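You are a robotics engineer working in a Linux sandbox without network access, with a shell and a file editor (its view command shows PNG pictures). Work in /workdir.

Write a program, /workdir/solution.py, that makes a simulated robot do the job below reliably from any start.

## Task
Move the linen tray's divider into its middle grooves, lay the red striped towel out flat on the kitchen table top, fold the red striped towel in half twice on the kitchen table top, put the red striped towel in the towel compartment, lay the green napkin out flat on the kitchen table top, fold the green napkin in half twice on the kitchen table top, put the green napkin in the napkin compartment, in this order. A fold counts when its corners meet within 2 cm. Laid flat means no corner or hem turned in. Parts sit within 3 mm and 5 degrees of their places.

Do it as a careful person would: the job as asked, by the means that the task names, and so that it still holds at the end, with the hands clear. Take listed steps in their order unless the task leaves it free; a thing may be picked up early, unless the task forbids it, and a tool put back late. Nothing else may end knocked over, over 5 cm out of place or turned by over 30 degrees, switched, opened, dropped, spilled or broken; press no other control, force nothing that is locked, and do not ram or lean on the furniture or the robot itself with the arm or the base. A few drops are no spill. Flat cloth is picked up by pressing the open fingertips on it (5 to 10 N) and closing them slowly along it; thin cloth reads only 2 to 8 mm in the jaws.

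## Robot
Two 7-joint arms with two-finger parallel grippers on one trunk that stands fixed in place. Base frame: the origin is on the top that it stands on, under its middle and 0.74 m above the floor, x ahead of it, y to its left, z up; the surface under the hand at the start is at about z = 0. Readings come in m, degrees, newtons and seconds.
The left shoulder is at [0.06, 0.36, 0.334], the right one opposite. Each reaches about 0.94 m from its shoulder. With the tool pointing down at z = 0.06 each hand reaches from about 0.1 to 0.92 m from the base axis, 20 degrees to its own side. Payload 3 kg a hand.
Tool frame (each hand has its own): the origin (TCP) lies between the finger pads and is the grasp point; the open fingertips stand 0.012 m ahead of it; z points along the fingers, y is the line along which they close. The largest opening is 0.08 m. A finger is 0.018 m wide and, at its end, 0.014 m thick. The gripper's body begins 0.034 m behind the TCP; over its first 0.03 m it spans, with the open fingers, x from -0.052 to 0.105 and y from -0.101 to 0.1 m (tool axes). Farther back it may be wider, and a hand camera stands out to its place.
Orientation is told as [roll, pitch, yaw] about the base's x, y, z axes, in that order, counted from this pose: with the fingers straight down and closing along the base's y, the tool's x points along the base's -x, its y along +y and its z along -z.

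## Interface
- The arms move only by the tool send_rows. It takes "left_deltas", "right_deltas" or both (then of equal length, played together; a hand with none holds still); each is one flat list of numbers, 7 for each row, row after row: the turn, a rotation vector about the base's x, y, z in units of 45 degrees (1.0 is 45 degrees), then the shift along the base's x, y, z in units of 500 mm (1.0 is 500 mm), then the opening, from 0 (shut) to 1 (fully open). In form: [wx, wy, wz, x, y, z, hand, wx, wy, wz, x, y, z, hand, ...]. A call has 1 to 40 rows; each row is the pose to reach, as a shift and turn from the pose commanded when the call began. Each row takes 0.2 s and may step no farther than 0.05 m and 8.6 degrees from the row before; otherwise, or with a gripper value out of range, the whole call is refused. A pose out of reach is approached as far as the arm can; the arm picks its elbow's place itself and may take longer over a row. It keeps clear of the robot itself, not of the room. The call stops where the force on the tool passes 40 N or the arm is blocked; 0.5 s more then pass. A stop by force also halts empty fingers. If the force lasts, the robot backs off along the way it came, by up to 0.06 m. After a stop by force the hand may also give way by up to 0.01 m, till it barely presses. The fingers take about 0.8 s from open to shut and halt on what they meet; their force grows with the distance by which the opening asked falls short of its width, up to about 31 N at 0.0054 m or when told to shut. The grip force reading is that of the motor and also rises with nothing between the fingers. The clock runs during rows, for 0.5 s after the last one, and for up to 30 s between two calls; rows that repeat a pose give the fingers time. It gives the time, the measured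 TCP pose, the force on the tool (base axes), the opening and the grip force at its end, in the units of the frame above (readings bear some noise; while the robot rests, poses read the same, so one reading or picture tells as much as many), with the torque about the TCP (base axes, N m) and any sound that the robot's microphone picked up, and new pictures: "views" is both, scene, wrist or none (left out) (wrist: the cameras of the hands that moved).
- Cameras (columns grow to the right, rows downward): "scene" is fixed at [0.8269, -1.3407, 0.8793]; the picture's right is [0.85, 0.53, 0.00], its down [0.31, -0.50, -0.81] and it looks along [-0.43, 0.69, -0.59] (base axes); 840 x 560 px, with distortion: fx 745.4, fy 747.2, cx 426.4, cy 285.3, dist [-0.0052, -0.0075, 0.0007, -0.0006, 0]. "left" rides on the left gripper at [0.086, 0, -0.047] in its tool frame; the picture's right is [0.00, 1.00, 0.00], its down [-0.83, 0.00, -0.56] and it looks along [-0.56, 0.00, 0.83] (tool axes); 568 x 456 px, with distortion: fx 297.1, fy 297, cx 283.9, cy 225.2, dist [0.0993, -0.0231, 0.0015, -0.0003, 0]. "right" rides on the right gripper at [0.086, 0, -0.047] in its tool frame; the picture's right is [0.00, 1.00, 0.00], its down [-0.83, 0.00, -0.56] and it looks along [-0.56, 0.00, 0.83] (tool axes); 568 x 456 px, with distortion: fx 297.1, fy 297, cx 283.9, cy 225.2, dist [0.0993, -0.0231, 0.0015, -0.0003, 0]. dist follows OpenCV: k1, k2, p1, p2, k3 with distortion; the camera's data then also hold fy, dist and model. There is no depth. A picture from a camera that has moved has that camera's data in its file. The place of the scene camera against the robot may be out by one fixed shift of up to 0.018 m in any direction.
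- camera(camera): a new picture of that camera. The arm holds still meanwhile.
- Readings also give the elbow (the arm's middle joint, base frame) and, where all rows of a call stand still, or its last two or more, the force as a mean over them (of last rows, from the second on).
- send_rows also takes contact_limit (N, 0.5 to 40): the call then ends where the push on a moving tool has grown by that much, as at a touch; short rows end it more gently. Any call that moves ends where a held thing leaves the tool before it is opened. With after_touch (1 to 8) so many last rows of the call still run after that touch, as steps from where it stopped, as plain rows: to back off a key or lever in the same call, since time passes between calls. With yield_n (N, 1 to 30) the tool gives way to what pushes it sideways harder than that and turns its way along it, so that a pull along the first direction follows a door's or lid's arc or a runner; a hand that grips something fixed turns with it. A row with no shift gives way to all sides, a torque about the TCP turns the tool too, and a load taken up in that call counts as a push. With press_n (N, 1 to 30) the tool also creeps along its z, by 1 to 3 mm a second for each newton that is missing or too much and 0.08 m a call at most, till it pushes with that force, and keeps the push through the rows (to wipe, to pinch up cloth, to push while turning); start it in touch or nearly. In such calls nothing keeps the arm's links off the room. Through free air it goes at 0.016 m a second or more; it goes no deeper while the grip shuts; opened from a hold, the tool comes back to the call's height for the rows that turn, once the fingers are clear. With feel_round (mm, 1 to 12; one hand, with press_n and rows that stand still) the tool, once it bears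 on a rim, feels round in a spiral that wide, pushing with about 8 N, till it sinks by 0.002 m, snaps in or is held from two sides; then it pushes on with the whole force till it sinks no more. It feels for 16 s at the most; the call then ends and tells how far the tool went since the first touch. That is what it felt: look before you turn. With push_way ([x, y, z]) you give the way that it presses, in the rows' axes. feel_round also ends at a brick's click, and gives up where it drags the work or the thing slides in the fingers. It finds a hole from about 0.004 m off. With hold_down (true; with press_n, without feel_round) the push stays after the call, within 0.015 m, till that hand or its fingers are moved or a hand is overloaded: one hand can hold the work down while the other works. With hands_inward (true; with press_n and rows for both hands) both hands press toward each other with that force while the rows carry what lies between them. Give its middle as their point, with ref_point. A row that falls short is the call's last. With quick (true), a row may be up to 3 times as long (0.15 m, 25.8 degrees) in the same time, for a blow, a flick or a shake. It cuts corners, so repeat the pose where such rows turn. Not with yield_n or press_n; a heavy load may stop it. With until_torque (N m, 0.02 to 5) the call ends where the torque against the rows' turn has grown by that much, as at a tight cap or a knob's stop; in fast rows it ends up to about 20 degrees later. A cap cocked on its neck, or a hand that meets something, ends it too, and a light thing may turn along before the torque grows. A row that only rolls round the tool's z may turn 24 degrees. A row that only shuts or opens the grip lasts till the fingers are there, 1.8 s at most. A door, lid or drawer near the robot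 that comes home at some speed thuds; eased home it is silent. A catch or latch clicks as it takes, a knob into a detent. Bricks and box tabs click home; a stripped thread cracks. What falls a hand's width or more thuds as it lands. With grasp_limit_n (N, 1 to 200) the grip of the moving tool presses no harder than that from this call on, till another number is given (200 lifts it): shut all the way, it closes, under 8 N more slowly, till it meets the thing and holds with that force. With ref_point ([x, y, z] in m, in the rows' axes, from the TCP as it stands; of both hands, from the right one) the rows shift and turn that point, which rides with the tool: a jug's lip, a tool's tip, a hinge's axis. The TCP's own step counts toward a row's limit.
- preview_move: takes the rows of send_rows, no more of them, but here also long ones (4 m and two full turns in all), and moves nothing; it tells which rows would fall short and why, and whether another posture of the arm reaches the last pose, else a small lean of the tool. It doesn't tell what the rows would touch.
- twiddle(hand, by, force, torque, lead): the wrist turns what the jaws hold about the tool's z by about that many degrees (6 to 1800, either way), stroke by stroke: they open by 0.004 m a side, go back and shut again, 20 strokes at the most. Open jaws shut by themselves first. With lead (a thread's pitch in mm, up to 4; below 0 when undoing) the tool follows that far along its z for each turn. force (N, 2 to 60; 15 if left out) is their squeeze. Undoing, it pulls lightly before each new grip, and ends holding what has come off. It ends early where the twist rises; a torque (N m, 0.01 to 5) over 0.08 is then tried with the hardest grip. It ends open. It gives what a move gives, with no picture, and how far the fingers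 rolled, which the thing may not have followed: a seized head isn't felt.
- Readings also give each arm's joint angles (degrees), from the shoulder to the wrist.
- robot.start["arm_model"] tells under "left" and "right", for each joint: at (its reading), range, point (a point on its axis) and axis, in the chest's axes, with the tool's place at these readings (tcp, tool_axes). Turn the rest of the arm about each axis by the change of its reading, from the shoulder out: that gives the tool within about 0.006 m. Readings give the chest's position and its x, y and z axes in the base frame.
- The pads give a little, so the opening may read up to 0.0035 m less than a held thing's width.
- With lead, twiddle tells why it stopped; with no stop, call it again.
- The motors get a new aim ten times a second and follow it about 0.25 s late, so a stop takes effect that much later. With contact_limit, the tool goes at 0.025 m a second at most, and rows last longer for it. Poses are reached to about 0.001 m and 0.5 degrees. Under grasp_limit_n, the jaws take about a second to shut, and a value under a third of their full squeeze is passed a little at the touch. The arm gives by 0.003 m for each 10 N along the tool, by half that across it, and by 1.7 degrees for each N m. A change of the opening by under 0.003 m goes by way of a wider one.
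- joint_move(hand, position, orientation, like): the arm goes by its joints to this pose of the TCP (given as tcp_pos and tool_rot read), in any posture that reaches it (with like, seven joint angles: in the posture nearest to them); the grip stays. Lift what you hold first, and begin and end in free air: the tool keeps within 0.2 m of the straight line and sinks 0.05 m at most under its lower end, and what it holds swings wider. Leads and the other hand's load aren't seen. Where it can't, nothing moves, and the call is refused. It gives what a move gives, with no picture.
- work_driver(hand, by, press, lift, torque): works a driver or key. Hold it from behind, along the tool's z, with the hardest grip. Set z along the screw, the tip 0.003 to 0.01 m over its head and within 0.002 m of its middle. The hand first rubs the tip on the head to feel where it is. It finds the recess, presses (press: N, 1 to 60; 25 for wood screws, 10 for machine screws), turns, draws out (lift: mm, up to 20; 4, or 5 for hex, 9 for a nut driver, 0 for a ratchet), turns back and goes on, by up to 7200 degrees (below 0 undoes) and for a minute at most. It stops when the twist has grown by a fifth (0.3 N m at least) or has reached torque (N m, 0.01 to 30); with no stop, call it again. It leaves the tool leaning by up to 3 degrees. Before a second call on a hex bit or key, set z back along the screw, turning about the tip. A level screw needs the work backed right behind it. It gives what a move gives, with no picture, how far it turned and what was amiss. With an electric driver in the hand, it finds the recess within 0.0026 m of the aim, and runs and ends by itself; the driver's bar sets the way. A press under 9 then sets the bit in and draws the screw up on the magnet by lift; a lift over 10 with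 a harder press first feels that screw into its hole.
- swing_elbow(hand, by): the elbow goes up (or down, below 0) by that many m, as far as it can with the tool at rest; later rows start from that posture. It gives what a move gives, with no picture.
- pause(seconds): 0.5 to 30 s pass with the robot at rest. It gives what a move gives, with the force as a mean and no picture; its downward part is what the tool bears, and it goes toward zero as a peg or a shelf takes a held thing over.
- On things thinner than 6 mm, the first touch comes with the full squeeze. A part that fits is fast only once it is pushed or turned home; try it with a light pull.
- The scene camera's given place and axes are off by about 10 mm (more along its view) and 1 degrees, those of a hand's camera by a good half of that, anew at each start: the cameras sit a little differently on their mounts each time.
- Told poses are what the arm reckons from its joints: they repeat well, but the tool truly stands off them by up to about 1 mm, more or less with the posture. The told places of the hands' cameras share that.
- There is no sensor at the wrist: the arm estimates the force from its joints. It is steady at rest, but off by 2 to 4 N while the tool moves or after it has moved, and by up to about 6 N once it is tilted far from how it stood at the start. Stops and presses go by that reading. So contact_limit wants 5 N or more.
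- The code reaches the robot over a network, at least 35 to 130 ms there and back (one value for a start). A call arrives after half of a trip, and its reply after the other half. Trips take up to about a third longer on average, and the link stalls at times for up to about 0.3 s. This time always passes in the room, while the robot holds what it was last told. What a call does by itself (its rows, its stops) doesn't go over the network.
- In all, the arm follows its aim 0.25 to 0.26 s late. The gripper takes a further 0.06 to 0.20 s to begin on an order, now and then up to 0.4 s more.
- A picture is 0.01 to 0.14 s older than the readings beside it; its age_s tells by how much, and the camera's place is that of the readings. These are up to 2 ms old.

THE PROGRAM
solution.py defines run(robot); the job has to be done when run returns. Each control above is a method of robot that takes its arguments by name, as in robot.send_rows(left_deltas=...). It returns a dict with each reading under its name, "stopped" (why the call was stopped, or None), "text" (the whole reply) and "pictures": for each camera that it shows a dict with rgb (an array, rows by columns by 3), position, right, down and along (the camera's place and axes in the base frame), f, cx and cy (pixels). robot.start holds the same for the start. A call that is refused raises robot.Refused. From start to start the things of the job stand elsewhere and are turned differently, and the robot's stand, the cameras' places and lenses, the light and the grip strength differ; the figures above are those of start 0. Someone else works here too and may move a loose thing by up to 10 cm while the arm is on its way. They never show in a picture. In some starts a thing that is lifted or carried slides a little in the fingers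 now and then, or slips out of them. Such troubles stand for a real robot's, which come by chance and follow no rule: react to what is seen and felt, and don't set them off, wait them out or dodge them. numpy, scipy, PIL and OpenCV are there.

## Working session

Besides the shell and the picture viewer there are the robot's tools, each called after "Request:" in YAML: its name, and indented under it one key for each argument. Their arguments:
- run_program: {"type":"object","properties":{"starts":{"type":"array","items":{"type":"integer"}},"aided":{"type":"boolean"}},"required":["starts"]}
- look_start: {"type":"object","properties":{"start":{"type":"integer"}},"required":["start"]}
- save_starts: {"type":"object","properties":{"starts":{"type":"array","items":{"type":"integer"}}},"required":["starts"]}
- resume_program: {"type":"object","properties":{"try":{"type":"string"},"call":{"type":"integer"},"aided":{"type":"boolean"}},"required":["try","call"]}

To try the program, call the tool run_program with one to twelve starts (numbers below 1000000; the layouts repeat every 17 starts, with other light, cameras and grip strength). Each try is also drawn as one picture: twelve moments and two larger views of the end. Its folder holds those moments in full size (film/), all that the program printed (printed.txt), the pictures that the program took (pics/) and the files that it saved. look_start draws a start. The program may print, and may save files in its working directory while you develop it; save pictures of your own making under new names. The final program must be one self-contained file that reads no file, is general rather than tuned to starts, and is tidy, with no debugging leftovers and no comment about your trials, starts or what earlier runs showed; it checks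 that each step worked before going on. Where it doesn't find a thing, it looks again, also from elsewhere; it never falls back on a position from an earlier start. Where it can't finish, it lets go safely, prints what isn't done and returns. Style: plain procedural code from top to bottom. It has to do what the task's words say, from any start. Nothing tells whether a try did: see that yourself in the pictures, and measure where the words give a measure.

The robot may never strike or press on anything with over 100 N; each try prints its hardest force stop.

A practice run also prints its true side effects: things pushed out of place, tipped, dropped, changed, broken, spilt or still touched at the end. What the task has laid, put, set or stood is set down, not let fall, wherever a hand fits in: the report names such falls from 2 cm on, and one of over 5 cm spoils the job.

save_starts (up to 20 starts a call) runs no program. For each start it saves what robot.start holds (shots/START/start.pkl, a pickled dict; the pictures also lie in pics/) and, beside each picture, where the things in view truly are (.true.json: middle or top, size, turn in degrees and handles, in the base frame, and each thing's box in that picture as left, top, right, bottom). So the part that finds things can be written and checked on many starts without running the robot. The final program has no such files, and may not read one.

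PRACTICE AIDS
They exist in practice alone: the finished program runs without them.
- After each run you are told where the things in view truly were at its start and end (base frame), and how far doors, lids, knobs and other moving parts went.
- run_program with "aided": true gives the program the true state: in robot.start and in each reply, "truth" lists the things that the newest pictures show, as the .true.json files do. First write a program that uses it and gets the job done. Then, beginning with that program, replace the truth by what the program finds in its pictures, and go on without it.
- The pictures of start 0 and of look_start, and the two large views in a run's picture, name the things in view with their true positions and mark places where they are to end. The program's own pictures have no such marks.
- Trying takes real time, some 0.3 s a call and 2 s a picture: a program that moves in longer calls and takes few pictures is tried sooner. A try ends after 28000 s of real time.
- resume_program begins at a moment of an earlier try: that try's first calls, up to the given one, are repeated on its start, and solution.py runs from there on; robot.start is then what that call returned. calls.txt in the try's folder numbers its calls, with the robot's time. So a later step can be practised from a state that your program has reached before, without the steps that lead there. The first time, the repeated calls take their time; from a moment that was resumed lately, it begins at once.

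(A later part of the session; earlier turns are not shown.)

```bash
cd /workdir; cat src/e_spread.py
```

```text
# ---------------------------------------------------------------- laying a cloth out

SIZE = {'towel': (0.43, 0.315), 'napkin': (0.322, 0.322)}
INSET = 0.02  # how far from an edge's end a hand takes it


def hem_beside(shape, index, side, distance):
    """The outline's point at a distance from one of its points, the way into the cloth there, and how crooked it is."""
    line = shape['outline']
    steps = side * np.arange(int(distance / MM) - 25, int(distance / MM) + 16)
    middle, direction, scatter = line_through(line[(index + steps) % len(line)])
    stray = abs((line[index] - middle) @ across(direction))
    return line[(index + steps[25]) % len(line)], side * across(direction), scatter / 0.002 + stray / 0.012


def corner_grips(corners):
    """Ways to take a cloth by a corner, each as its flaw, the point of the edge and the way into the cloth."""
    return [(corner['flaw'], corner['at'], unit(corner['back'] + corner['ahead'])) for corner in corners]


def grips_beside(shape, corners):
    """Ways to take a cloth a little beside a corner."""
    beside = [(corner['flaw'], *hem_beside(shape, corner['index'], side, 0.055)) for corner in corners for side in (-1, 1)]
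    return [(flaw + crooked - 1.5, edge, inward) for flaw, edge, inward, crooked in beside]


def outer_grips(shape, centre):
    """Ways to take a cloth anywhere on its outline, the farther from a centre the better."""
    grips = []
    for index in range(0, len(shape['outline']), 15):
        edge, inward, crooked = hem_beside(shape, index, 1, 0.025)
        if not lookup(shape, shape['unseen'], edge):
            grips.append((gap(edge, centre), edge, inward))
    farthest = max([distance for distance, _, _ in grips], default=0)
    return [(6 + 50 * (farthest - distance), edge, inward) for distance, edge, inward in grips]


def best_grip(hands, grips):
    """The hand and the pinch for the best of the grips that is in reach and has not been tried in vain."""
    for flaw, edge, inward in sorted(grips, key=lambda g: g[0]):
        for hand in hands:
            spot = pinch_at(hand, edge, inward, heading(inward) - 90) if hand == 'left' else None
            spot = spot or pinch_at(hand, edge, inward)
            if spot and all(gap(spot[0], old) > 0.015 for old in S['tried']):
                log('edge spot', flaw, hand, spot[0], spot[1])
                return hand, spot
    return None, None


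def pick_up(hand, cloth, shape, spot):
    """Pinch the cloth and raise it a little; returns whether it holds."""
    S['tried'].append(spot[0])
    if pinch(cloth, shape, **{hand: spot}):
        go(hand, way(tcp(hand) + 0.04 * UP), step=0.015)
        squeeze_fully(hand)
    if not holding(hand):
        let_go([hand])
    return holding(hand)


def lookout(hand):
    """From where a hand watches the cloth hang from the other one."""
    return viewpoint(at(bench() + [0.02, -0.05 + 0.4 * SIDE[hand]], 0.42), -90 * SIDE[hand], 62)


def hang_up(hand, cloth):
    """Lift the cloth by one hand and bring it over the bench; returns how far down it hangs."""
    other, height = OTHER[hand], np.hypot(*SIZE[cloth]) + 0.08
    go(other, lookout(other))
    out = away_from_shoulder(hand, 0.42)
    path = [way(at(out, 0.25)), way(at(out, height))]
    if out[1] < -0.25 and hand == 'right':
        path = [way(at(out, 0.25)), way((0.40, -0.6, height - 0.03), 0), way((0.46, -0.25, height), 30)]
    S['last seen'][cloth] = [bench()]
    go(hand, *path, way(at(bench() + [0.02, -0.05], height), -60 * SIDE[hand]), ease=5)
    squeeze_fully(hand)
    rest(1.0)
    lowest = hanging_end(picture(other, 'rough'), cloth, tcp(hand))
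    log('HANG', lowest and height - lowest, st(hand), truth(cloth)[0])
    if not holding(hand):
        raise Trouble(f'the {cloth} slipped out')
    return 0.2 if lowest is None else height - lowest


def take_far_end(hand, cloth, length, keep):
    """Lower the hanging cloth onto the bench, drawing it toward the hand's own side; the other hand pinches its far end."""
    side, other = SIDE[hand], OTHER[hand]
    x, y = bench() + [0.02, -0.035 - (0.055 if keep else 0.095) * side]
    path = [(-0.03, length + 0.03), (0.07, length - 0.04)]
    path += [(0.34, max(length - 0.26, 0.13))] if keep else [(0.22, max(length - 0.17, 0.03)), (0.235, 0.025)]
    go(hand, *[way((x, y + side * ahead, z)) for ahead, z in path], step=0.03, ease=3)
    near_end = tcp(hand)[:2]
    if not keep:
        let_go([hand])
        go(hand, way(at(near_end, 0.15)), lookout(hand))
    S['tried'] = []
    for attempt in range(3):
        go(other, viewpoint((x - 0.02, y - side * 0.14, 0.32), 75 * side, 25))
        shape = see_cloth(picture(other, 'trail'), cloth, (x - 0.2, x + 0.2, *sorted([y - side * 0.2, y + side * 0.22])))
        if shape is None or keep != holding(hand):
            break
        far = np.min(side * shape['outline'][:, 1]) + 0.05
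        corners = [c for c in shape['corners'] if side * c['at'][1] < far]
        grips = corner_grips(corners) + outer_grips(shape, near_end)
        if keep and other == 'right' and cloth == 'napkin':
            grips += grips_beside(shape, corners)
        _, spot = best_grip([other], [g for g in grips if not keep or gap(g[1], near_end) > 0.22])
        if spot and pick_up(other, cloth, shape, spot):
            return
    raise Trouble(f'the far end of the {cloth} could not be taken')


def take_both_ends(hand, cloth):
    """Pass the cloth from hand to hand, each taking its lowest tip, until they hold it by opposite corners."""
    for turn in range(6):
        length = hang_up(hand, cloth)
        share = length / np.hypot(*SIZE[cloth])
        keep = share > (0.88 if cloth == 'towel' and not turn else 0.78) - 0.02 * turn
        take_far_end(hand, cloth, length, keep)
        if keep:
            return
        hand = OTHER[hand]
    raise Trouble(f'the {cloth} does not hang freely')


def pair(right, direction, span, z):
    """Waypoints for both hands, the left one a span from the right, with their cameras on the outside."""
    return {'right': way(at(right, z), direction), 'left': way(at(right + span * toward(direction), z), direction - 180)}


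def together(*pairs, **options):
    move(**{hand: [p[hand] for p in pairs] for hand in HANDS}, **options)


def lay_diagonal(cloth):
    """Stretch the cloth between the hands and draw it in over the table's front edge; the right hand lets go."""
    front, diagonal = S['table']['front'], np.hypot(*SIZE[cloth])
    span = max(min(gap(tcp('left'), tcp('right')), 0.7 * diagonal) - 0.02, 0.24)
    together(pair(np.array([front - 0.13, 0.1]), 90, span, 0.30), ease=3)
    span = pull_taut(span, diagonal + 0.02) - 0.005
    direction = 70 if cloth == 'towel' else 62
    end = np.array([front - 0.36, S['table']['left'] - 0.38])
    together(*[pair(np.array([front + 0.05, end[1] - 0.05]), 90, span, z) for z in (0.30, 0.09)], ease=3)
    laid = pair(end, direction, span, 0.05)
    together(laid, step=0.028)
    move(right=[way(at(end, 0.02))], left=[way(laid['left'][0] - 0.02 * UP, lean=leaning(direction - 180, 12))])
    let_go(['right'])
    return end


def take_next_corner(cloth, dropped):
    """The right hand takes the corner that lies a long hem away from the one in the left hand."""
    length = SIZE[cloth][0]
    for attempt in range(3):
        go('right', way(at(tcp('right'), 0.15)), viewpoint(at(bench() - [0.13, 0.14], 0.42), 0, 22))
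        shape = see_cloth(picture('right', 'diag'), cloth, box_round(bench(), 0.3))
        if shape is None or not holding('left'):
            break
        diagonal = unit(tcp('left')[:2] - dropped)
        held, choices = tcp('left')[:2] + 0.02 * diagonal, []
        for corner in shape['corners']:
            to_held, misfit = unit(held - corner['at']), abs(gap(held, corner['at']) / length - 0.98)
            along, side = sorted([corner['back'], corner['ahead']], key=lambda edge: -edge @ to_held)
            inward = unit(side - (side @ along) * along)
            spot = pinch_at('right', corner['at'] + INSET * along, inward, heading(inward) + 90 * np.sign(across(inward) @ along))
            log('  corner', corner['at'], corner['flaw'], misfit, along @ to_held, (corner['at'] - held) @ across(diagonal), bool(spot))
            if spot and misfit < 0.25 and abs((corner['at'] - held) @ across(diagonal)) > 0.1 and gap(spot[0][:2], tcp('left')[:2]) > 0.2:
                choices.append((corner['flaw'] + 15 * misfit + 5 * (1 - along @ to_held), spot))
        flaw, spot = min(choices, key=lambda choice: choice[0], default=(np.inf, None))
        log('NEXT', flaw, truth(cloth))
        if flaw > 6:
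            break
        if pinch(cloth, shape, right=spot):
            return
        let_go(['right'])
    raise Trouble(f'no second corner of the {cloth} could be taken')


def straight_edges(shape, least):
    """The straight stretches of the outline that are at least so long, counterclockwise, each as its two ends."""
    line = shape['outline']
    ends = cv2.approxPolyDP((line / MM).astype(np.float32), 11, True)[:, 0] * MM
    ends = np.sort([np.argmin(np.linalg.norm(line - p, axis=1)) for p in ends])
    edges = []
    for k, first in enumerate(ends):
        for skip in (1, 2):
            points = np.roll(line, -first, 0)[:(ends[(k + skip) % len(ends)] - first) % len(line) + 1]
            if gap(points[0], points[-1]) > least and line_through(points)[2] < 0.007:
                edges.append(points)
    return edges


def open_hem(shape, cloth):
    """The pinches near both ends of the best long hem that lies open to view and in reach, and whether it is the far one."""
    stripes = stripe_directions(shape) if cloth == 'towel' else None
    hems = []
    for points in straight_edges(shape, 0.7 * SIZE[cloth][0]):
        _, along, scatter = line_through(points)
        far, share = along[1] > 0, gap(points[0], points[-1]) / SIZE[cloth][0]
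        flaw, spots = scatter / 0.004 + 8 * abs(share - 1) + 3 * (far == S['held far hem']), {}
        if cloth == 'towel':
            flaw += 6 * np.mean(np.abs(wrap(lookup(shape, stripes, points + 0.035 * across(along)) - heading(along), 180)) > 25)
        for hand, run in zip(('right', 'left') if far else ('left', 'right'), (points, points[::-1])):
            corner = min([c['flaw'] for c in shape['corners'] if gap(c['at'], run[0]) < 0.015] + [2.0])
            edge = run[np.argmax(np.linalg.norm(run - run[0], axis=1) > (INSET if corner < 1.5 else 1.5 * INSET))]
            spots[hand] = pinch_at(hand, edge, across(along), heading(along) - 180 * (far == (hand == 'left')))
            flaw += corner
        log('  hem', points[[0, -1]], far, share, flaw, [bool(s) for s in spots.values()])
        if abs(along[1]) > 0.42 and share < 1.1 and all(spots.values()) and gap(*[s[0] for s in spots.values()]) > 0.16 + 0.13 * abs(along[0]):
            hems.append((flaw, spots, far))
    flaw, spots, far = min(hems, key=lambda hem: hem[0], default=(np.inf, None, None))
    log('HEM', flaw, far, spots and [s[0] for s in spots.values()])
    return (spots, far) if flaw < 8 else None


def middle_line(cloth):
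    """The y of the middle of a cloth that is laid out on the bench."""
    return S['table']['left'] - max(SIZE[cloth][0] / 2 + 0.025, 0.21)


def hold_up(cloth):
    """Lift the cloth by both ends of a hem and pull that taut; returns the hands' waypoints for any x and z."""
    length, depth = SIZE[cloth]
    span = min(gap(tcp('left')[:2], tcp('right')[:2]), length - 2 * INSET) - 0.015
    S['last seen'][cloth] = [bench()]
    move(step=0.02, **{hand: [way(at(tcp(hand) + 0.008 * unit(tcp(OTHER[hand]) - tcp(hand)), 0.07))] for hand in HANDS})
    for hand in HANDS:
        squeeze_fully(hand)
    together(pair(np.array([S['table']['front'] - 0.16, middle_line(cloth) - span / 2]), 90, span, depth + 0.05), ease=3)
    span = pull_taut(span, length + 0.01)
    return lambda x, z: pair(np.array([x, middle_line(cloth) - span / 2]), 90, span, z)


def draw_in(cloth):
    """Lay the cloth that both hands hold by a hem by drawing it in over the table's front edge."""
    front, depth, hands_at = S['table']['front'], SIZE[cloth][1], hold_up(cloth)
    near = front + 0.02 - depth
    together(hands_at(front + 0.05, depth + 0.03), hands_at(front + 0.05, 0.08), ease=3)
    picture('right', 'hung'); log('hung', truth(cloth))
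    together(hands_at(front - 0.06, 0.06), hands_at(near + 0.03, 0.045), hands_at(near, 0.025), step=0.025)
    let_go(HANDS)
    S['held far hem'] = False


def lay_outward(cloth):
    """Lay the cloth held by its far hem away from the robot, letting go past the table's edge, where the pinch falls open."""
    front, depth, hands_at = S['table']['front'], SIZE[cloth][1], hold_up(cloth)
    end = front + 0.008
    together(hands_at(end - depth - 0.005, depth + 0.015), ease=4)
    rest(0.5)
    picture('right', 'out'); log('OUT', st('left'), truth(cloth))
    together(hands_at(end - depth + 0.06, depth - 0.03), hands_at(end - 0.02, 0.04), hands_at(end, 0.02), step=0.022)
    picture('right', 'edge'); log('edge', st('left'), st('right'), truth(cloth))
    let_go(HANDS)
    S['held far hem'] = True


def slide_spots(shape, cloth):
    """For an open cloth that hangs over the table's front edge: where each hand presses on it and how far it slides."""
    fit, (length, depth), front = rectangle_of(shape), SIZE[cloth], S['table']['front']
    right, _, _, left = quad = fit['quad']
    if over_table(quad, 0.001).all() or abs(gap(right, left) - length) > 0.035 or fit['missing'][[0, 3]].max() > 0.025 or fit['stray'] > 0.03:
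        return None
    along, inset, slides = unit(left - right), np.array([0.028, gap(right, left) / 2 - 0.06]), {}
    middle = (left + right) / 2
    goal = np.array([front - 0.012 - depth, np.clip(middle_line(cloth), middle[1] - 0.02, middle[1] + 0.02)])
    for hand, yaw, opening, lean in (('right', 90, 0.02, np.zeros(2)), ('left', 0, 0.05, leaning(180, 20))):
        p = middle - inset[0] * across(along) + SIDE[hand] * inset[1] * along
        q = goal + inset * [1, SIDE[hand]]
        lean = lean if hand == 'left' else least_lean(hand, at(min(p, q, key=lambda r: r[1]), PINCH_Z), yaw)
        slides[hand] = way(at(p, PINCH_Z), yaw, opening, lean), at(q - p, 0)
    return slides if all(shift[0] < 0.005 for _, shift in slides.values()) and abs(along[0]) < 0.3 else None


def slide_back(cloth, shape, slides):
    """Press the fingertips on the cloth behind its near hem and slide it fully onto the table."""
    spots = {hand: spot for hand, (spot, _) in slides.items()}
    approach(cloth, shape, spots)
    touch_down(spots)
    goals = {hand: tcp(hand) + shift for hand, (_, shift) in slides.items()}
    for _ in range(4):
        rows = int(max(gap(tcp(hand)[:2], goals[hand][:2]) for hand in HANDS) / 0.01) + 2
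        shares = np.r_[0, 0, np.linspace(0, 1, rows), 1]
        sliding = {hand: [(tcp(hand) + share * at(goals[hand] - tcp(hand), 0), *here(hand)[1:]) for share in shares] for hand in HANDS}
        if not play(sliding, press_n=D['slide'], push_way=[0, 0, -1]):
            break
    log('SLID', [s for _, s in slides.values()], st('left'), st('right'))
    lift_off(HANDS, 0.04)


def fetch(cloth, shape):
    """Bring a cloth that offers no edge to the right hand onto the bench, by a pinch anywhere on it."""
    depth = cv2.distanceTransform(shape['mask'].astype(np.uint8), cv2.DIST_L2, 5)[::12, ::12] * MM
    points = grid(shape['box'], PINCH_Z)[::12, ::12]
    for p in points[depth > 0.01][np.argsort(-depth[depth > 0.01])]:
        tray = S['tray']
        along, sideways = (p[:2] - tray['middle']) @ tray['along'], (p[:2] - tray['middle']) @ across(tray['along'])
        if over_tray(p, 0.045):
            p = p + (TRAY_FLOOR + 0.01) * UP
            if not (0.062 < abs(along) < 0.18 and abs(sideways) < 0.08):
                continue
        for hand in HANDS:
            for yaw in heading(tray['along']) + np.array([0, 180, 90, -90]):
                yaw = easy_yaw(hand, p, yaw)
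                if over_table(p, 0.03) and can_press(hand, p, yaw, (0, 0)) and all(gap(p, old) > 0.02 for old in S['tried']):
                    S['tried'].append(p)
                    log('FETCH', hand, p, yaw)
                    station(**{hand: way(at(p, 0.25), yaw, PINCH)})
                    if pinch(cloth, shape, **{hand: way(p, yaw, PINCH, (0, 0))}):
                        go(hand, way(tcp(hand) + 0.04 * UP), step=0.015)
                    set_down(cloth)
                    return
    S['tried'] = []


def unfurl(cloth, shape):
    """Take a heap up, find two neighbouring corners of it and lay it out by them."""
    hand, spot = best_grip(['right', 'left'] if shape['middle'][1] > -0.1 else ['right'],
                           corner_grips(shape['corners']) + outer_grips(shape, shape['middle']))
    if spot is None:
        return fetch(cloth, shape)
    if shape['middle'][1] > -0.25:
        station(**{OTHER[hand]: lookout(OTHER[hand]), hand: way(at(bench() + [0, 0.1 if hand == 'left' else -0.35], 0.26), spot[1], spot[3])})
    if pick_up(hand, cloth, shape, spot):
        take_both_ends(hand, cloth)
        S['tried'] = []
        take_next_corner(cloth, lay_diagonal(cloth))
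        draw_in(cloth)


def set_down(cloth):
    """Bring whatever the hands still hold down on the bench and open them."""
    holders = sorted((hand for hand in HANDS if holding(hand)), key=lambda hand: tcp(hand)[2])
    low = all(tcp(hand)[2] < 0.03 and over_table(tcp(hand), 0.01) and not over_tray(tcp(hand)) for hand in holders)
    carrier = None if low else holders[-1]
    idle = [hand for hand in HANDS if hand != carrier and S['aim'][hand][2] < 0.02]
    if idle:
        let_go(idle, 0.03)
    if not carrier and gap(tcp('left'), tcp('right')) < 0.25:
        part_hands()
    if carrier:
        rise([OTHER[carrier]], 0.2)
        go(OTHER[carrier], PARKED[OTHER[carrier]])
        S['last seen'][cloth] = [bench()]
        go(carrier, way(at(tcp(carrier), 0.25)), way(at(tcp(carrier), 0.55)), way(at(bench() + [0.02, 0.04], 0.55), -60 * SIDE[carrier]),
           way(at(bench() + [0.02, 0.04], 0.4)), way(at(bench() + [0, -0.12], 0.025)), ease=3)
        let_go([carrier])
```

```bash
cd /workdir; cat src/f_fold.py src/z_dev.py
```

```text
# ---------------------------------------------------------------- folding and putting away

CREASE_INSET = 0.015  # how far from a crease's end a hand takes it
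TILT = 8  # hands that work abreast lean toward each other, so that their wrists keep apart
BOTH_LAYERS = 0.0032  # the least that the jaws read on four thicknesses of cloth


def folds_shown(shape, cloth):
    """0 for a cloth that lies flat and square to the table, 1 or 2 for one neatly folded so often, else None."""
    fit, (length, depth) = rectangle_of(shape), SIZE[cloth]
    log('RECT', fit['quad'], fit['missing'], fit['stray'], fit['length'], fit['depth'], shape['area'], truth(cloth))
    if shape['cut'] or fit['missing'].max() > 0.012 or fit['stray'] > 0.012 or not over_table(fit['quad'], -0.004).all():
        return None
    sizes = [(length, depth), (length / 2, depth), (length / 2, depth / 2)]
    misfits = np.array(sizes) - [fit['length'], fit['depth']]
    return next((folds for folds, misfit in enumerate(misfits) if misfit.min() > -0.012 and misfit.max() < 0.009 + 0.003 * folds), None)


def abreast(middle, direction, span, z):
    """Waypoints for both hands on either side of a middle, leaning toward each other, and toward the robot where they must."""
    ways = {}
    for hand, yaw in (('right', direction), ('left', direction - 180)):
        p, leans = at(middle - span / 2 * toward(yaw), z), [leaning(yaw, TILT) + leaning(180, degrees) for degrees in range(0, 25, 2)]
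        ways[hand] = way(p, yaw, None, next((lean for lean in leans if reaches(hand, p, lean)), leans[0]))
    return ways


def spots_abreast(right, left, opening):
    """The pinches at both ends of a line, closing across it; None if they are out of reach."""
    ways = abreast((right + left) / 2, wrap(heading(left - right)), gap(right, left) - 2 * CREASE_INSET, PINCH_Z)
    ways = {hand: (*w[:3], opening) for hand, w in ways.items()}
    return ways if all(can_press(hand, *w[:3]) and over_table(w[0], 0.008) for hand, w in ways.items()) else None


def crease_spots(shape, folds):
    """The pinches at both ends of the next crease: the first one runs along x, the second along y."""
    quad = np.roll(rectangle_of(shape)['quad'], 1 - folds, 0)
    right, left = (quad[0] + quad[1]) / 2, (quad[2] + quad[3]) / 2
    along = unit(left - right)
    shift = -D['bias'][folds] * across(along)
    return spots_abreast(right + shift + folds * D['inset'] * along, left + shift, D['two'][0] if folds else PINCH)


def get_both_layers(spot):
    """Repeat the right hand's pinch at the open edge of a folded cloth, farther in and harder, until it holds both layers."""
    for attempt in range(3):
        picture('right', 'two'); log('TWO', jaws('right'), jaws('left'), truth(D['cloth'])[0])
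        if jaws('right') > BOTH_LAYERS:
            return
        p, yaw, lean, _ = here('right')
        play({'right': [(at(p, 0.0135), yaw, lean, share * spot[3]) for share in (0.25, 0.5, 0.75, 1, 1)]})
        go('right', above(spot, 0.012), step=0.015)
        spot = way(spot[0] + at(0.004 * toward(yaw), 0), yaw, min(spot[3] + 0.012, WIDE), lean)
        go('right', above(spot, 0.012))
        press_shut({'right': spot}, 14)
    if jaws('right') < BOTH_LAYERS:
        raise Trouble('the fingers do not get both layers')


def held_crease():
    """The middle, the direction and the length of the crease between the hands."""
    right, left = tcp('right')[:2], tcp('left')[:2]
    return (right + left) / 2, wrap(heading(left - right)), gap(right, left)


def check_hold(cloth):
    if not all(holding(hand) for hand in HANDS):
        raise Trouble(f'the {cloth} is not in both hands')


def leave_crease():
    """Open both hands a little and take them away, the left one first."""
    play({hand: [here(hand, D['open'])] * 2 for hand in HANDS})
    move(step=0.015, **{hand: [way(tcp(hand) + 0.035 * UP, lean=S['aim'][hand][1])] for hand in HANDS})
    part_hands()


def part_hands():
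    go('left', way(tcp('left') + [0.01, 0.08, 0.1], lean=S['aim']['left'][1]))


def fold(cloth, shape, folds):
    """Lift the cloth by both ends of its middle line, so that its halves fall together, and draw it down on the table again.

    The first fold is drawn leftward, grazing the table at first; the second in over the table's front edge.
    """
    spots = crease_spots(shape, folds)
    approach(cloth, shape, spots)
    press_shut(spots, *(D['two'][1:] if folds else ()))
    if folds:
        get_both_layers(spots['right'])
    check_hold(cloth)
    middle, direction, span = held_crease()
    half, front, rim = SIZE[cloth][folds] / 2, S['table']['front'], S['tray']['middle'][1] + TRAY_WIDTH / 2
    if folds:
        y, out = rim + 0.135 + span / 2, front + 0.038
        lifted = [((max(middle[0], front - 0.15), y - 0.01), half + 0.03), ((out, y - 0.015), half + 0.03)]
        laid = [((out, y - 0.015), half - 0.055), ((front - 0.05, y), 0.07), ((front - 0.12, y), 0.04), ((front - 0.02 - half, y), D['low'] + 0.004)]
    else:
        x, end = front - 0.015 - CREASE_INSET - span / 2, rim + 0.114 + half
        lifted = [((x, middle[1] - 0.05), half - 0.02), ((x, middle[1] - 0.1), half + 0.03), ((x, rim + 0.025), half + 0.025)]
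        laid = [((x, rim + 0.04), half + 0.004), ((x, rim + 0.11), half - 0.012), ((x, rim + 0.15), half - 0.035), ((x, end - 0.035), 0.04), ((x, end), D['low'])]
    S['last seen'][cloth] = [bench()]
    together(abreast(middle, direction, span, 0.05), *[abreast(p, 90 * folds, span, z) for p, z in lifted], step=0.025, ease=3)
    rest(0.5)
    picture('left', 'hung'); log('FOLD hung', st('left'), st('right'), truth(cloth)[0])
    check_hold(cloth)
    together(*[abreast(p, 90 * folds, span, z) for p, z in laid], step=0.02)
    picture('left', 'laid'); log('FOLD laid', st('left'), st('right'), truth(cloth)[0])
    leave_crease()


def carry_spots(shape):
    """The pinches at both ends of the second crease, with the near fingers beside the cloth."""
    quad = rectangle_of(shape)['quad']
    along = unit(quad[3] - quad[0])
    opening = D['plow'][0]
    right, left = quad[[0, 3]] - (opening / 2 - 0.008) * across(along)
    spots = spots_abreast(right + D['inset'] * along, left, opening)
    if spots and D['plow'][1]: spots['right'] = way(spots['right'][0], spots['right'][1], opening, spots['right'][2] + leaning(0, D['plow'][1]))
    return spots


def put_away(cloth, shape):
    """Take the folded cloth by its crease and draw it into its compartment over that one's far side."""
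    if 'half' not in S: set_divider()
    find_tray()
    station(left=view_of('left', bench(), 0.3))
    spots, tray, far = carry_spots(shape), S['tray'], S['half'][cloth] > 0
    approach(cloth, shape, spots)
    inward = -across(unit(spots['left'][0] - spots['right'][0]))
    press_shut(spots, 8, 5, at(inward * (spots['left'][3] / 2 - 0.002), 0), leaning(heading(inward), D['plow'][2]))
    picture('left', 'plow'); log('PLOW', jaws('left'), jaws('right'), truth(cloth)[0])
    if min(jaws(hand) for hand in HANDS) < 0.0028:
        raise Trouble('a pinch missed')
    middle, direction, span = held_crease()
    length = SIZE[cloth][1] / 2
    side, top, low = (TRAY_LENGTH / 2, TRAY_RIM, 0.054) if far else (0.0, DIVIDER_TOP, 0.046)
    sideways = 0.0 if far else TRAY_WIDTH / 2 - TRAY_WALL - 0.015 - CREASE_INSET - span / 2
    path = [(0.02, length + 0.11), (0.02, length + top - 0.035), (-0.06, length + top - 0.055), (-0.125, top + 0.015), (-0.165, low)]
    path = [abreast(in_tray(tray, side + along, sideways, 0.0)[:2], heading(tray['along']) + 90, span, z) for along, z in path]
    S['last seen'][cloth] = [tray['middle']]
    together(abreast(middle + 0.01 * inward, direction, span, 0.05), abreast(middle + 0.06 * inward, 90, span, length + 0.11), path[0], step=0.028, ease=3)
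    rest(0.5)
    picture('left', 'carry'); log('CARRY', st('left'), st('right'), truth(cloth)[0])
    check_hold(cloth)
    together(*path[1:], step=0.018)
    picture('left', 'put'); log('PUT', st('left'), st('right'), truth(cloth)[0])
    play({hand: [here(hand, 0.018)] * 2 for hand in HANDS})
    together({hand: way(tcp(hand) + 0.03 * UP, lean=S['aim'][hand][1]) for hand in HANDS}, path[2], step=0.025)
    part_hands()


def stowed(cloth):
    """Whether the cloth lies neatly folded in its compartment."""
    pic = find_tray()
    middle = in_tray(S['tray'], S['half'][cloth] * 0.103, 0.0, 0.0)
    shape = see_cloth(pic, cloth, box_round(middle, 0.15), TRAY_FLOOR + 0.005)
    log('STOWED', truth(cloth))
    return shape is not None and (folds_shown(shape, cloth) == 2 or D['lenient'])


def spread(cloth, shape, tries):
    """The next step toward laying the cloth flat; returns how often it has now been laid since it was a heap."""
    slides = slide_spots(shape, cloth) if not S['slid'] else None
    S['slid'] = bool(slides)
    if slides:
        slide_back(cloth, shape, slides)
        return tries
    hem = open_hem(shape, cloth) if tries < 5 and shape['area'] > 0.6 * np.prod(SIZE[cloth]) else None
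    if not hem:
        unfurl(cloth, shape)
        return 0
    if not pinch(cloth, shape, **hem[0]):
        raise Trouble('a pinch missed')
    (lay_outward if hem[1] else draw_in)(cloth)
    return tries + 1


def do_cloth(cloth):
    """Look at the cloth and do its next step, until it lies in its compartment. A spoilt step is done afresh."""
    S.update({'tried': [], 'held far hem': False, 'slid': False})
    folded = laid = 0
    for attempt in range(40):
        if S['now']['clock'] > D['until']: return
        try:
            shape = find(cloth)
            folds = folds_shown(shape, cloth)
            log('STATE', folds, folded, laid, truth(cloth)[1])
            folds = dev_lenient(shape, cloth, folds, folded, laid)
            if folds == folded == 2 and carry_spots(shape):
                put_away(cloth, shape)
                if stowed(cloth):
                    return
            elif folds in (0, 1) and folds <= folded and crease_spots(shape, folds):
                folded, laid = folds + 1, 0
                fold(cloth, shape, folds)
            else:
                folded = 0
                laid = spread(cloth, shape, laid)
        except Trouble as trouble:
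            log('TROUBLE', trouble, st('left'), st('right'))
            laid += 1
            recover(cloth)
    raise Trouble(f'the {cloth} is not folded and put away')


def recover(cloth):
    for attempt in range(3):
        try:
            return set_down(cloth)
        except Trouble as trouble:
            log('TROUBLE in set_down', trouble, st('left'), st('right'))
    grip(HANDS, PINCH)


def run(robot):
    S.update({'robot': robot, 'now': {k: v for k, v in robot.start.items() if k != 'pictures'}, 'aim': {}, 'wood': {},
              'mount': {hand: np.zeros(6) for hand in HANDS}, 'last seen': {'towel': [], 'napkin': []}})
    for hand in HANDS:
        read_aim(hand, 0, WIDE)
    dev_start(robot)
    try:
        survey()
        find_tray()
        if D['dry']: return dev_dry()
        do_cloth(D['cloth'])
        D['cloth'] = 'towel' if D['cloth'] == 'napkin' else 'napkin'
        do_cloth(D['cloth'])
    except Exception:
        log(traceback.format_exc())


import time, pickle, traceback
D = {'t0': time.time(), 'n': 0, 'calls': 0, 'truth': None, 'lane': 0}
def log(*a):
    def plain(x):
        if isinstance(x, (np.ndarray, float, np.floating)): return np.round(x, 4).tolist()
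        if isinstance(x, (list, tuple)): return [plain(y) for y in x]
        if isinstance(x, dict): return {k: plain(y) for k, y in x.items()}
        return x
    t = ' '.join(str(plain(x)) for x in a)
    if D.get('quiet'): return
    with open('log.txt', 'a') as f: f.write(f"[{time.time()-D['t0']:.0f}s {S['now']['clock']:.1f} c{D['calls']}] {t}\n")
def st(h):
    L = S['now']
    return f"{h[0].upper()} {np.round(L[h+'_tcp_pos'],3).tolist()} {[int(x) for x in L[h+'_tool_rot']]} F{[int(x) for x in L[h+'_contact_force']]} w{L[h+'_gripper_width']} g{L[h+'_grasp_force']:.0f} q{[int(x) for x in L[h+'_joint angles']]}"
def dev_call(reply):
    D['calls'] += 1
    if S['now']['clock'] > D['until'] + 45: raise SystemError('dev clock cap')
    if reply.get('truth'): D['truth'] = reply['truth']
def dev_save(pic, tag):
    D['n'] += 1
    png = cv2.imencode('.png', pic['rgb'][:, :, ::-1])[1]
    keep = {k: v for k, v in S.items() if k not in ('robot', 'now')}
    pickle.dump({'pic': {**pic, 'rgb': None}, 'png': png, 'truth': D['truth'], 'S': keep, 'calls': D['calls'],
                 'now': {k: v for k, v in S['now'].items() if k not in ('arm_model', 'truth')}}, open(f"s{D['n']:03d}_{pic['hand']}_{tag}.pkl", 'wb'))
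def truth(cloth):
    for t in D['truth'] or []:
        if cloth in t['name'] and 'own_corners' in t: return np.array(t['own_corners']), t['lies_open']
    return np.zeros((4, 3)), None
LAYOUTS = [0.3734, 0.3442, 0.3581, 0.4321, 0.4224, 0.4454, 0.4293, 0.3984, 0.3761, 0.4456, 0.3932, 0.3126, 0.3457, 0.4309, 0.3882, 0.3931, 0.3596]
LAYOUTZ = [0.3248, 0.306, 0.3199, 0.3388, 0.314, 0.3119, 0.3562, 0.2675, 0.283, 0.3378, 0.2905, 0.3486, 0.3541, 0.3414, 0.2712, 0.261, 0.2641]
D.update(cloth='towel', plow=(0.04, 0, 0), lenient=True, until=540, slide=6, dry=False, bias=(0.002, 0.0015), inset=0.008, two=(0.05, 8, 6), open=0.02, low=0.02)
def layout(robot):
    p = robot.start['right_tcp_pos']
    return int(np.argmin(np.hypot(np.array(LAYOUTS) - p[0], np.array(LAYOUTZ) - p[2])))
def dev_lenient(shape, cloth, folds, folded, laid):
    if folds is not None or not D['lenient']: return folds
    fit, (L, W) = rectangle_of(shape), SIZE[cloth]
    size = [(L, W), (L / 2, W), (L / 2, W / 2)][folded]
    near = np.abs(np.array(size) - [fit['length'], fit['depth']]).max() < 0.04 and fit['missing'].max() < 0.04 and over_table(fit['quad'], -0.01).all()
    if near and (folded or laid >= 3 or (laid >= 1 and S['now']['clock'] > 300)):
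        log('LENIENT', folded)
        return folded
def dev_start(robot):
    k = layout(robot); j = k // 2
    D.update(lane=k, cloth=['towel', 'napkin'][k % 2], two=[(0.05, 8, 6), (0.06, 10, 7), (0.05, 16, 6)][j % 3], open=[0.02, 0.05][j in (1, 4)],
             low=[0.02, 0.032][j in (2, 5)], plow=[(0.04, 0, 0), (0.04, 0, -12), (0.04, 7, 0), (0.03, 0, -6), (0.04, 0, 0), (0.04, 0, -12)][(j + 3 * (k % 2)) % 6])
    log('lane', {x: D[x] for x in ('lane', 'cloth', 'two', 'open', 'low', 'plow')})
def dev_rect(x0, x1, y0, y1):
    q = np.array([(x0, y0), (x1, y0), (x1, y1), (x0, y1)])
    return {'outline': evenly(np.concatenate([a + np.linspace(0, 1, 200)[:, None] * (b - a) for a, b in zip(q, np.roll(q, -1, 0))]))}
def dev_dry():
    g = globals(); cloth = D['cloth']; L, W = SIZE[cloth]; y = middle_line(cloth); part = D['lane'] // 2
    g.update(holding=lambda h: S['aim'][h][2] == 0, still_there=lambda *a: True, squeeze_fully=lambda h: None, get_both_layers=lambda s: None,
             picture=(lambda f: lambda h, t='': f(h, t) if t in ('tray', 'div') else None)(picture))
    look = lambda: station(left=viewpoint(at(bench() + [0.085, -0.015], 0.46), 0, 0), right=BESIDE_BENCH)
    look()
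    if part == 0: fold(cloth, dev_rect(0.603 - W, 0.603, y - L / 2, y + L / 2), 0)
    if part == 1: fold(cloth, dev_rect(0.593 - W, 0.593, 0.155, 0.155 + L / 2), 1)
    if part == 2:
        S['half'] = {'towel': 1, 'napkin': -1}; g.update(jaws=lambda h: max(S['now'][h + '_gripper_width'], 0.003)); g.update(find_tray=lambda: None)
        put_away(cloth, dev_rect(0.585 - W / 2, 0.585, 0.153, 0.153 + L / 2))
    look(); log('DONE')
```

```bash
cd /workdir/dev; ls; cat s.py l.py o.py f.py z2.py kin.py k3.py; ls ../runs | tail -30
```

```text
base.py
c1.py
c2.py
c3.py
cal_test.py
chroma.py
dry.py
e1.py
e2.py
e3.py
e4.py
ed.py
f.py
g.py
k1.py
k2.py
k3.py
kin.py
l.py
lib.py
mont.py
o.py
off.py
p1.py
s.py
see.py
t1.py
x1.py
x2.py
x3.py
xb.py
z1.py
z2.py
import re,sys
# compact story: s.py run starts
run=sys.argv[1]
for k in sys.argv[2].split(','):
    t=open(f'/workdir/runs/{int(run):03d}_start{k}/log.txt').read()
    t=re.sub(r'\n(?!\[\d+s )',' ',t); t=re.sub(r'\s{2,}',' ',t); t=t.replace('np.float64','').replace(', ',',')
    out=[]
    for l in t.split('\n'):
        m=re.match(r'\[\d+s (\d+)\.\d c(\d+)\] +(.*)',l)
        if not m: continue
        c,n,b=m.groups(); w=b.split(' ')
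        f=lambda x:x.replace('0.','.')
        if w[0]=='lane': out.append(re.sub("[{}']",'',b[5:])[:90]+'\n ')
        elif w[0]=='SEAT': out.append('seat:'+w[-1])
        elif w[0]=='PINCH': out.append(w[2]+re.search(r' w(\S+)',b).group(1).replace('0.00','').replace('0.0','X') if w[1]=='ok' else w[2]+'miss')
        elif w[0]=='STATE': out.append(f'\n  {c}s[{w[1][0]} {w[-1]}]')
        elif w[0]=='HANG': out.append('hang'+f(w[1][:5]))
        elif w[0] in('HEM','NEXT'): out.append(w[0].lower()+w[1][:3]+({'True':'far','False':'near'}.get(w[2],'') if w[0]=='HEM' else ''))
        elif w[0]=='edge' and w[1]=='spot': out.append('e'+w[2][:3])
        elif w[0]=='TAUT': out.append('T'+f(w[1][:5]))
        elif w[0]=='TROUBLE': out.append('!'+re.sub(r' [LR] \[.*','',b[8:])[:70]+'!')
        elif w[0]=='!!' and 'as much as' not in b: out.append('('+('reach:'+re.sub(r'.*can: ','',b)[:60] if 'out of reach' in b else '40N' if 'at 40 N' in b else b[3:75])+')')
        elif w[0]=='Traceback': out.append('TB '+b[-50:])
        elif w[0] in('FOLD','TWO','PLOW','CARRY','PUT','STOWED','FETCH','RESHUT','hung','OUT','SLID'): out.append(w[0] if w[0]!='RESHUT' else '*')
        elif w[0].isupper() and w[0] not in('RECT','SPAN'): out.append(f(b[:40]))
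    L=' '.join(out).split('\n'); o2=[]; prev=None
    for l in L:
        key=re.sub(r'[\d.]+','',l)
        if key==prev and '!' in l: o2[-1]+='+'
        elif l.strip(): o2.append(l.replace('stopped in row','row').replace('the arm was blocked (arm near the other','BLOCKED').replace('the arm would meet','meet').replace('the held thing left the tool','LEFT TOOL'))
        prev=key
    print('==',k,'\n'.join(o2))
import re,sys
# usage: l.py run starts(comma) include-regex [width]
run=sys.argv[1]; inc=sys.argv[3]; W=int(sys.argv[4]) if len(sys.argv)>4 else 220
for k in sys.argv[2].split(','):
    t=open(f'/workdir/runs/{int(run):03d}_start{k}/log.txt').read()
    t=re.sub(r'\n(?!\[\d+s )',' ',t); t=re.sub(r'\s{2,}',' ',t); t=t.replace('np.float64','').replace('array','').replace(', ',',').replace(' ,',',').replace('0.','.')
    print('==',k)
    for l in t.split('\n'):
        if re.search(inc,l): print(re.sub(r'^\[\d+s ','[',l)[:W])
import kin, sys, pickle, glob, os, numpy as np, cv2
for _f in sorted(glob.glob('/workdir/src/[a-z]_*.py')): exec(compile(open(_f).read(), _f, 'exec'))
D['quiet'] = True
S.update(table=dict(front=0.608, left=0.536, right=-0.90), tray=dict(middle=np.array([0.353, -0.097]), along=np.array([1.0, 0]), length=0.424, width=0.276), wood={}, mount={})
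def load(f):
    d = pickle.load(open(f, 'rb')); d['hand'] = h = f.split('/')[-1].split('_')[1]; s = f.split('/')[-2].split('start')[-1]
    d['pic']['rgb'] = np.ascontiguousarray(cv2.imdecode(d['png'], 1)[:, :, ::-1])
    if 'S' in d: S.update(d['S']); S['now'] = d['now']
    elif h != 'scene':
        raw = d['pic']; S['now'] = d['now'] = d['last']
        def conv(raw, L): return {'rgb': raw['rgb'], 'hand': h, 'opening': L[h + '_gripper_width'], 'tool': (np.array(L[h + '_tcp_pos']), kin.rot(*L[h + '_tool_rot'])), 'position': raw['position'], 'axes': np.array([raw['right'], raw['down'], raw['along']]), 'lens': np.array([[raw['f'], 0, raw['cx']], [0, raw['fy'], raw['cy']], [0, 0, 1]]), 'dist': raw['dist']}
        d['pic'] = remount(conv(raw, d['now']), np.load(f'/workdir/tmp/fix_{s}_{h}.npy'))
        c = pickle.load(open(sorted(glob.glob(os.path.dirname(f) + f'/s*_{h}_cal.pkl'))[0], 'rb')); c['pic']['rgb'] = np.ascontiguousarray(cv2.imdecode(c['png'], 1)[:, :, ::-1])
        learn_wood(conv(c['pic'], c['last']), (0.25, 0.55, 0.1, 0.45) if h == 'left' else (0.3, 0.55, -0.55, -0.3))
    D['truth'] = d['truth']
    return d
def sheet(ims, cols, labels=None, W=None, out='/workdir/tmp/m.jpg'):
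    ims = [np.ascontiguousarray(np.clip(i, 0, 255).astype(np.uint8)) for i in ims]
    if W: ims = [cv2.resize(i, (W, int(i.shape[0] * W / i.shape[1])), interpolation=cv2.INTER_AREA if W < i.shape[1] else cv2.INTER_CUBIC) for i in ims]
    for i, l in zip(ims, labels or []): cv2.putText(i, l, (4, 14), 0, 0.45, (0, 255, 255), 1)
    H = max(i.shape[0] for i in ims); Wd = max(i.shape[1] for i in ims)
    ims = [np.pad(i, ((0, H - i.shape[0] + 2), (0, Wd - i.shape[1] + 2), (0, 0))) for i in ims]
    while len(ims) % cols: ims.append(ims[0] * 0)
    cv2.imwrite(out, np.vstack([np.hstack(ims[r:r + cols]) for r in range(0, len(ims), cols)])[:, :, ::-1], [cv2.IMWRITE_JPEG_QUALITY, 90])
def lab(f): return f.split('/')[-2].split('start')[-1] + ' ' + f.split('/')[-1][1:-4]
def px(p, box): return (int(round((p[1] - box[2]) / MM)), int(round((p[0] - box[0]) / MM)))
def drawn(d, box, seg=True):
    rgb = np.ascontiguousarray(redraw(d['pic'], grid(box, 0.002))[0].astype(np.uint8))
    for cloth in ('towel', 'napkin'):
        sh = see_cloth(d['pic'], cloth, box) if seg else None
        if sh:
            cv2.polylines(rgb, [np.array([px(p, box) for p in sh['outline']])], True, (0, 255, 255), 1)
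            for c in sh['corners']:
                cv2.circle(rgb, px(c['at'], box), 7, (255, 255, 0), 1); cv2.putText(rgb, f"{c['flaw']:.1f}", tuple(np.add(px(c['at'], box), (7, -5)).tolist()), 0, 0.55, (255, 255, 0), 1)
        for p in truth(cloth)[0]: cv2.circle(rgb, px(p, box), 3, (0, 80, 255) if p[2] < 0.02 else (255, 0, 255), -1)
    return rgb
BOXES = {'B': (0.17, 0.65, 0.0, 0.6), 'A': (0.0, 0.65, -0.93, -0.4), 'T': (0.1, 0.6, -0.28, 0.1)}
if __name__ == '__main__':
    mode, cols, Wd = sys.argv[1], int(sys.argv[2]), int(sys.argv[3]); fs = sys.argv[4:]
    sheet([load(f)['pic']['rgb'] if mode == 'raw' else drawn(load(f), BOXES[mode.upper()], mode.isupper()) for f in fs], cols, [lab(f) for f in fs], Wd)
import o,sys,glob,numpy as np
from o import *
# fold quality table from the find pictures: f.py run
run=int(sys.argv[1]); lo=float(sys.argv[2]) if len(sys.argv)>2 else 0
for k in range(17):
    fs=sorted(glob.glob(f'/workdir/runs/{run:03d}_start{k}/s*.pkl')); prev=''
    for f in fs:
        tag=f.split('_')[-1][:-4]
        if tag=='find' and prev=='leftlaid':
            d=load(f)
            for cloth in('towel','napkin'):
                c,op=truth(cloth)
                if op is None or c[:,1].min()<0.03: continue
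                sh=see_cloth(d['pic'],cloth,box_round(bench(),0.33)); r=rectangle_of(sh)
                Dm=np.linalg.norm(c[:,None]-c[None],axis=2)*1000
                g=min([(max(Dm[0,1],Dm[2,3]),(Dm[0,1],Dm[2,3])),(max(Dm[0,3],Dm[1,2]),(Dm[0,3],Dm[1,2]))])[1] if op>0.4 else (Dm.max(),)
                print(k,f.split('/')[-1][:4],cloth[0],op,'gap',np.round(g).astype(int).tolist(),'LxD',round(r['length']*1000),round(r['depth']*1000),'miss',np.round(r['missing']*1000).astype(int).tolist(),'stray',round(r['stray']*1000),(c*1000).astype(int).tolist().__str__().replace(' ',''))
        if tag!='hover': prev=f.split('_')[-2]+tag
from o import *
from scipy.optimize import least_squares
def deficits(c,cloth):
    L,W=SIZE[cloth]; d=[np.linalg.norm(c[i,:2]-c[(i+1)%4,:2]) for i in range(4)]
    if d[0]+d[2]<d[1]+d[3]: L,W=W,L
    m=np.array([[0,0],[L,0],[L,W],[0,W]])
    a=np.cross(np.r_[c[1,:2]-c[0,:2],0],np.r_[c[3,:2]-c[0,:2],0])[2]
    if a<0: m[:,1]*=-1
    def res(p): return (m@np.array([[np.cos(p[0]),np.sin(p[0])],[-np.sin(p[0]),np.cos(p[0])]])+p[1:]-c[:,:2]).ravel()
    r=least_squares(res,[np.arctan2(*(c[1,:2]-c[0,:2])[::-1]),*c[0,:2]],loss='cauchy',f_scale=0.003)
    return np.linalg.norm(r.fun.reshape(4,2),axis=1)
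for run in map(int,sys.argv[1].split(',')):
  for k in range(12):
    out=[]
    for f in sorted(glob.glob(f'/workdir/runs/{run:03d}_start{k}/s*_left_find.pkl')):
        d=pickle.load(open(f,'rb')); D['truth']=d['truth']
        for cloth in('towel','napkin'):
            c,op=truth(cloth)
            if op is None or op<0.88 or c[:,0].max()>0.612: continue
            e=deficits(c,cloth); mid=c.mean(0)
            out.append(f"{f.split('/')[-1][1:4]}{cloth[0]}{op}:"+','.join(f"c{i}{'NF'[int(c[i,0]>mid[0])]}{'RL'[int(c[i,1]>mid[1])]}{e[i]*1000:.0f}z{c[i,2]*1000:.0f}" for i in range(4) if e[i]>0.008))
    print(run,k,' '.join(out))
import numpy as np, pickle
from scipy.spatial.transform import Rotation as Rot
from scipy.optimize import least_squares
M = pickle.load(open('/workdir/shots/0/start.pkl','rb'))['arm_model']
R0 = np.diag([-1.0, 1.0, -1.0])
def rot(roll=0, pitch=0, yaw=0): return Rot.from_euler('xyz', [roll, pitch, yaw], degrees=True).as_matrix() @ R0
def lean(R, d, a):
    ax = np.array([np.sin(np.radians(d)), -np.cos(np.radians(d)), 0])
    return Rot.from_rotvec(ax * np.radians(a)).as_matrix() @ R
def rodr(a, t):
    K = np.array([[0,-a[2],a[1]],[a[2],0,-a[0]],[-a[1],a[0],0]])
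    return np.eye(3)+np.sin(t)*K+(1-np.cos(t))*K@K
def fk(h, q):
    m = M[h]; R = np.eye(3); t = np.array([0,0,0.334]); P=[]; A=[]
    for i in range(7):
        a = np.array(m['axis'][i]); a=a/np.linalg.norm(a); p = np.array(m['point'][i])
        P.append(R@p+t); A.append(R@a)
        Ri = rodr(a, np.radians(q[i]-m['at'][i]))
        t = t + R@(p - Ri@p); R = R@Ri
    return R@np.array(m['tcp'])+t, R@np.array(m['tool_axes']).T, np.array(P), np.array(A)
def ik(h, p, R, q0=None, w3=0.02):
    lo, hi = np.array(M[h]['range']).T
    if q0 is None:
        az = np.degrees(np.arctan2(p[1]-(0.36 if h=='left' else -0.36), p[0]-0.06)); s = -1 if h=='left' else 1
        yaw = Rot.from_matrix(R@R0).as_euler('xyz',degrees=True)[2]
        q7 = (s*(az-yaw)+225)%360-225
        q0 = np.array([s*az, 10, 0, 120, 0, 50, q7])
    q0 = np.clip(q0, lo+1, hi-1)
    def f(q):
        pp, RR, _, _ = fk(h, q)
        return np.r_[(pp-p)*1000, np.degrees(Rot.from_matrix(RR@R.T).as_rotvec())*3, w3*(q-q0)]
    r = least_squares(f, q0, bounds=(lo, hi))
    return r.x, np.linalg.norm(r.fun[:6])
def caps(h, q):
    p, R, P, A = fk(h, q); x,y,z = R.T
    sh, j3, el, wr = P[0], P[2], P[3], P[4]
    f = A[4]*np.sign(A[4]@(wr-el)); back = wr - f*0.384
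    return [('base', sh-[0,0,0.33], sh, 0.07), ('sh', sh-A[1]*0.06, sh+A[1]*0.06, 0.065), ('upper', sh, j3, 0.06), ('el', el-A[3]*0.06, el+A[3]*0.06, 0.06),
            ('fore', back+f*0.04, wr, 0.058), ('wr', wr-A[5]*0.05, wr+A[5]*0.05, 0.052), ('l7', p-z*0.265, p-z*0.11, 0.046),
            ('hand', p-z*0.065-y*0.072, p-z*0.065+y*0.072, 0.033), ('cam', p-z*0.06-x*0.035, p-z*0.055+x*0.09, 0.02), ('fing', p, p-z*0.04, 0.015)]
def segd(a,b,c,d):
    s = np.linspace(0,1,15)[:,None]
    return np.linalg.norm((a+s*(b-a))[:,None]-(c+s*(d-c))[None],axis=2).min()
def gap(ql, qr):
    return min((round(segd(a[1],a[2],b[1],b[2])-a[3]-b[3],3), a[0], b[0]) for a in caps('left',ql) for b in caps('right',qr))
def back(h,q): return min(min(c[1][0],c[2][0])-c[3] for c in caps(h,q))
def test(L, Rr):
    out=''
    if L: ql,el = ik('left', np.array(L[0]), L[1]); out+=f'L err {el:.0f} q {np.round(ql)} back {back("left",ql):.2f} '
    if Rr: qr,er = ik('right', np.array(Rr[0]), Rr[1]); out+=f'R err {er:.0f} q {np.round(qr)} back {back("right",qr):.2f} '
    if L and Rr: out+=str(gap(ql,qr))
    print(out)
if __name__=='__main__':
    print(back('right',[-41.1, -51.0, -21.3, 168.1, -21.0, 55.4, 31.4]), back('right',[-40.7, -54.5, -18.9, 170.0, -19.9, 57.5, 33.2]), back('right',M['right']['at']))
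    print(gap([94.2, -84.8, -58.2, 135.6, -64.4, 121.6, 22.1],[10.2, 16.1, 54.1, 98.3, -40.4, 14.4, 30.0]))
    print(fk('right',[10.2, 16.1, 54.1, 98.3, -40.4, 14.4, 30.0])[0])
    for r in [0.24,0.26,0.28,0.3,0.34,0.38]:
        for z in [0.014,0.1,0.2,0.3,0.4,0.55]:
            print(r,z,end=' '); test(([0.06+r*0.9,0.36+r*0.436,z],rot(0,0,-90)),None)
# offline check of fold / put_away waypoints: reach, headroom, arm gap
import o,kin,numpy as np,sys
from o import *
G=o.__dict__
def show(ws):
    out=[];qs={}
    for h,w in ws.items():
        yaw=w[1] if w[1] is not None else S['aim'][h][0]
        q,e=kin.ik(h,w[0],tool_axes(yaw,w[2])); qs[h]=q
        out.append(f"{h[0]}{np.round(w[0]*1000).astype(int).tolist()} {'' if reaches(h,w[0],w[2]) else 'REACH '}{'' if e<2 else 'ERR '}ln{np.round(np.degrees(w[2])).astype(int).tolist()} hr{headroom(w[0],yaw,w[2])*1000:.0f} q4 {q[3]:.0f} q7 {q[6]:.0f}")
        S['now'][h+'_tcp_pos']=w[0]; S['aim'][h]=(yaw,w[2],0)
    a=kin.gap(qs['left'],qs['right']); print('  ',*out,f"gap {a[0]*1000:.0f}{a[1][0]}{a[2][0]}")
nop=lambda *a,**k:None
G.update(approach=lambda c,s,sp:show(sp),press_shut=nop,get_both_layers=nop,check_hold=nop,rest=nop,picture=nop,leave_crease=nop,st=nop,find_tray=nop,station=nop,play=nop,part_hands=nop,jaws=lambda h:0.004,
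  together=lambda *ps,**k:[show(p) for p in ps])
S.update({'now':{},'aim':{},'last seen':{},'half':{'towel':1,'napkin':-1}})
for cloth in SIZE:
    L,W=SIZE[cloth]; y=middle_line(cloth); print(cloth,'f1')
    fold(cloth,dev_rect(0.603-W,0.603,y-L/2,y+L/2),0); print('f2')
    fold(cloth,dev_rect(0.593-W,0.593,0.155,0.155+L/2),1); print('put')
    put_away(cloth,dev_rect(0.585-W/2,0.585,0.153,0.153+L/2))
014_start10
014_start11
014_start2
014_start3
014_start4
014_start5
014_start6
014_start7
014_start8
014_start9
015_start0
015_start1
015_start2
015_start3
015_start4
015_start5
016_start0
016_start1
016_start10
016_start11
016_start2
016_start3
016_start4
016_start5
016_start6
016_start7
016_start8
016_start9
017_start2
018_start8
```

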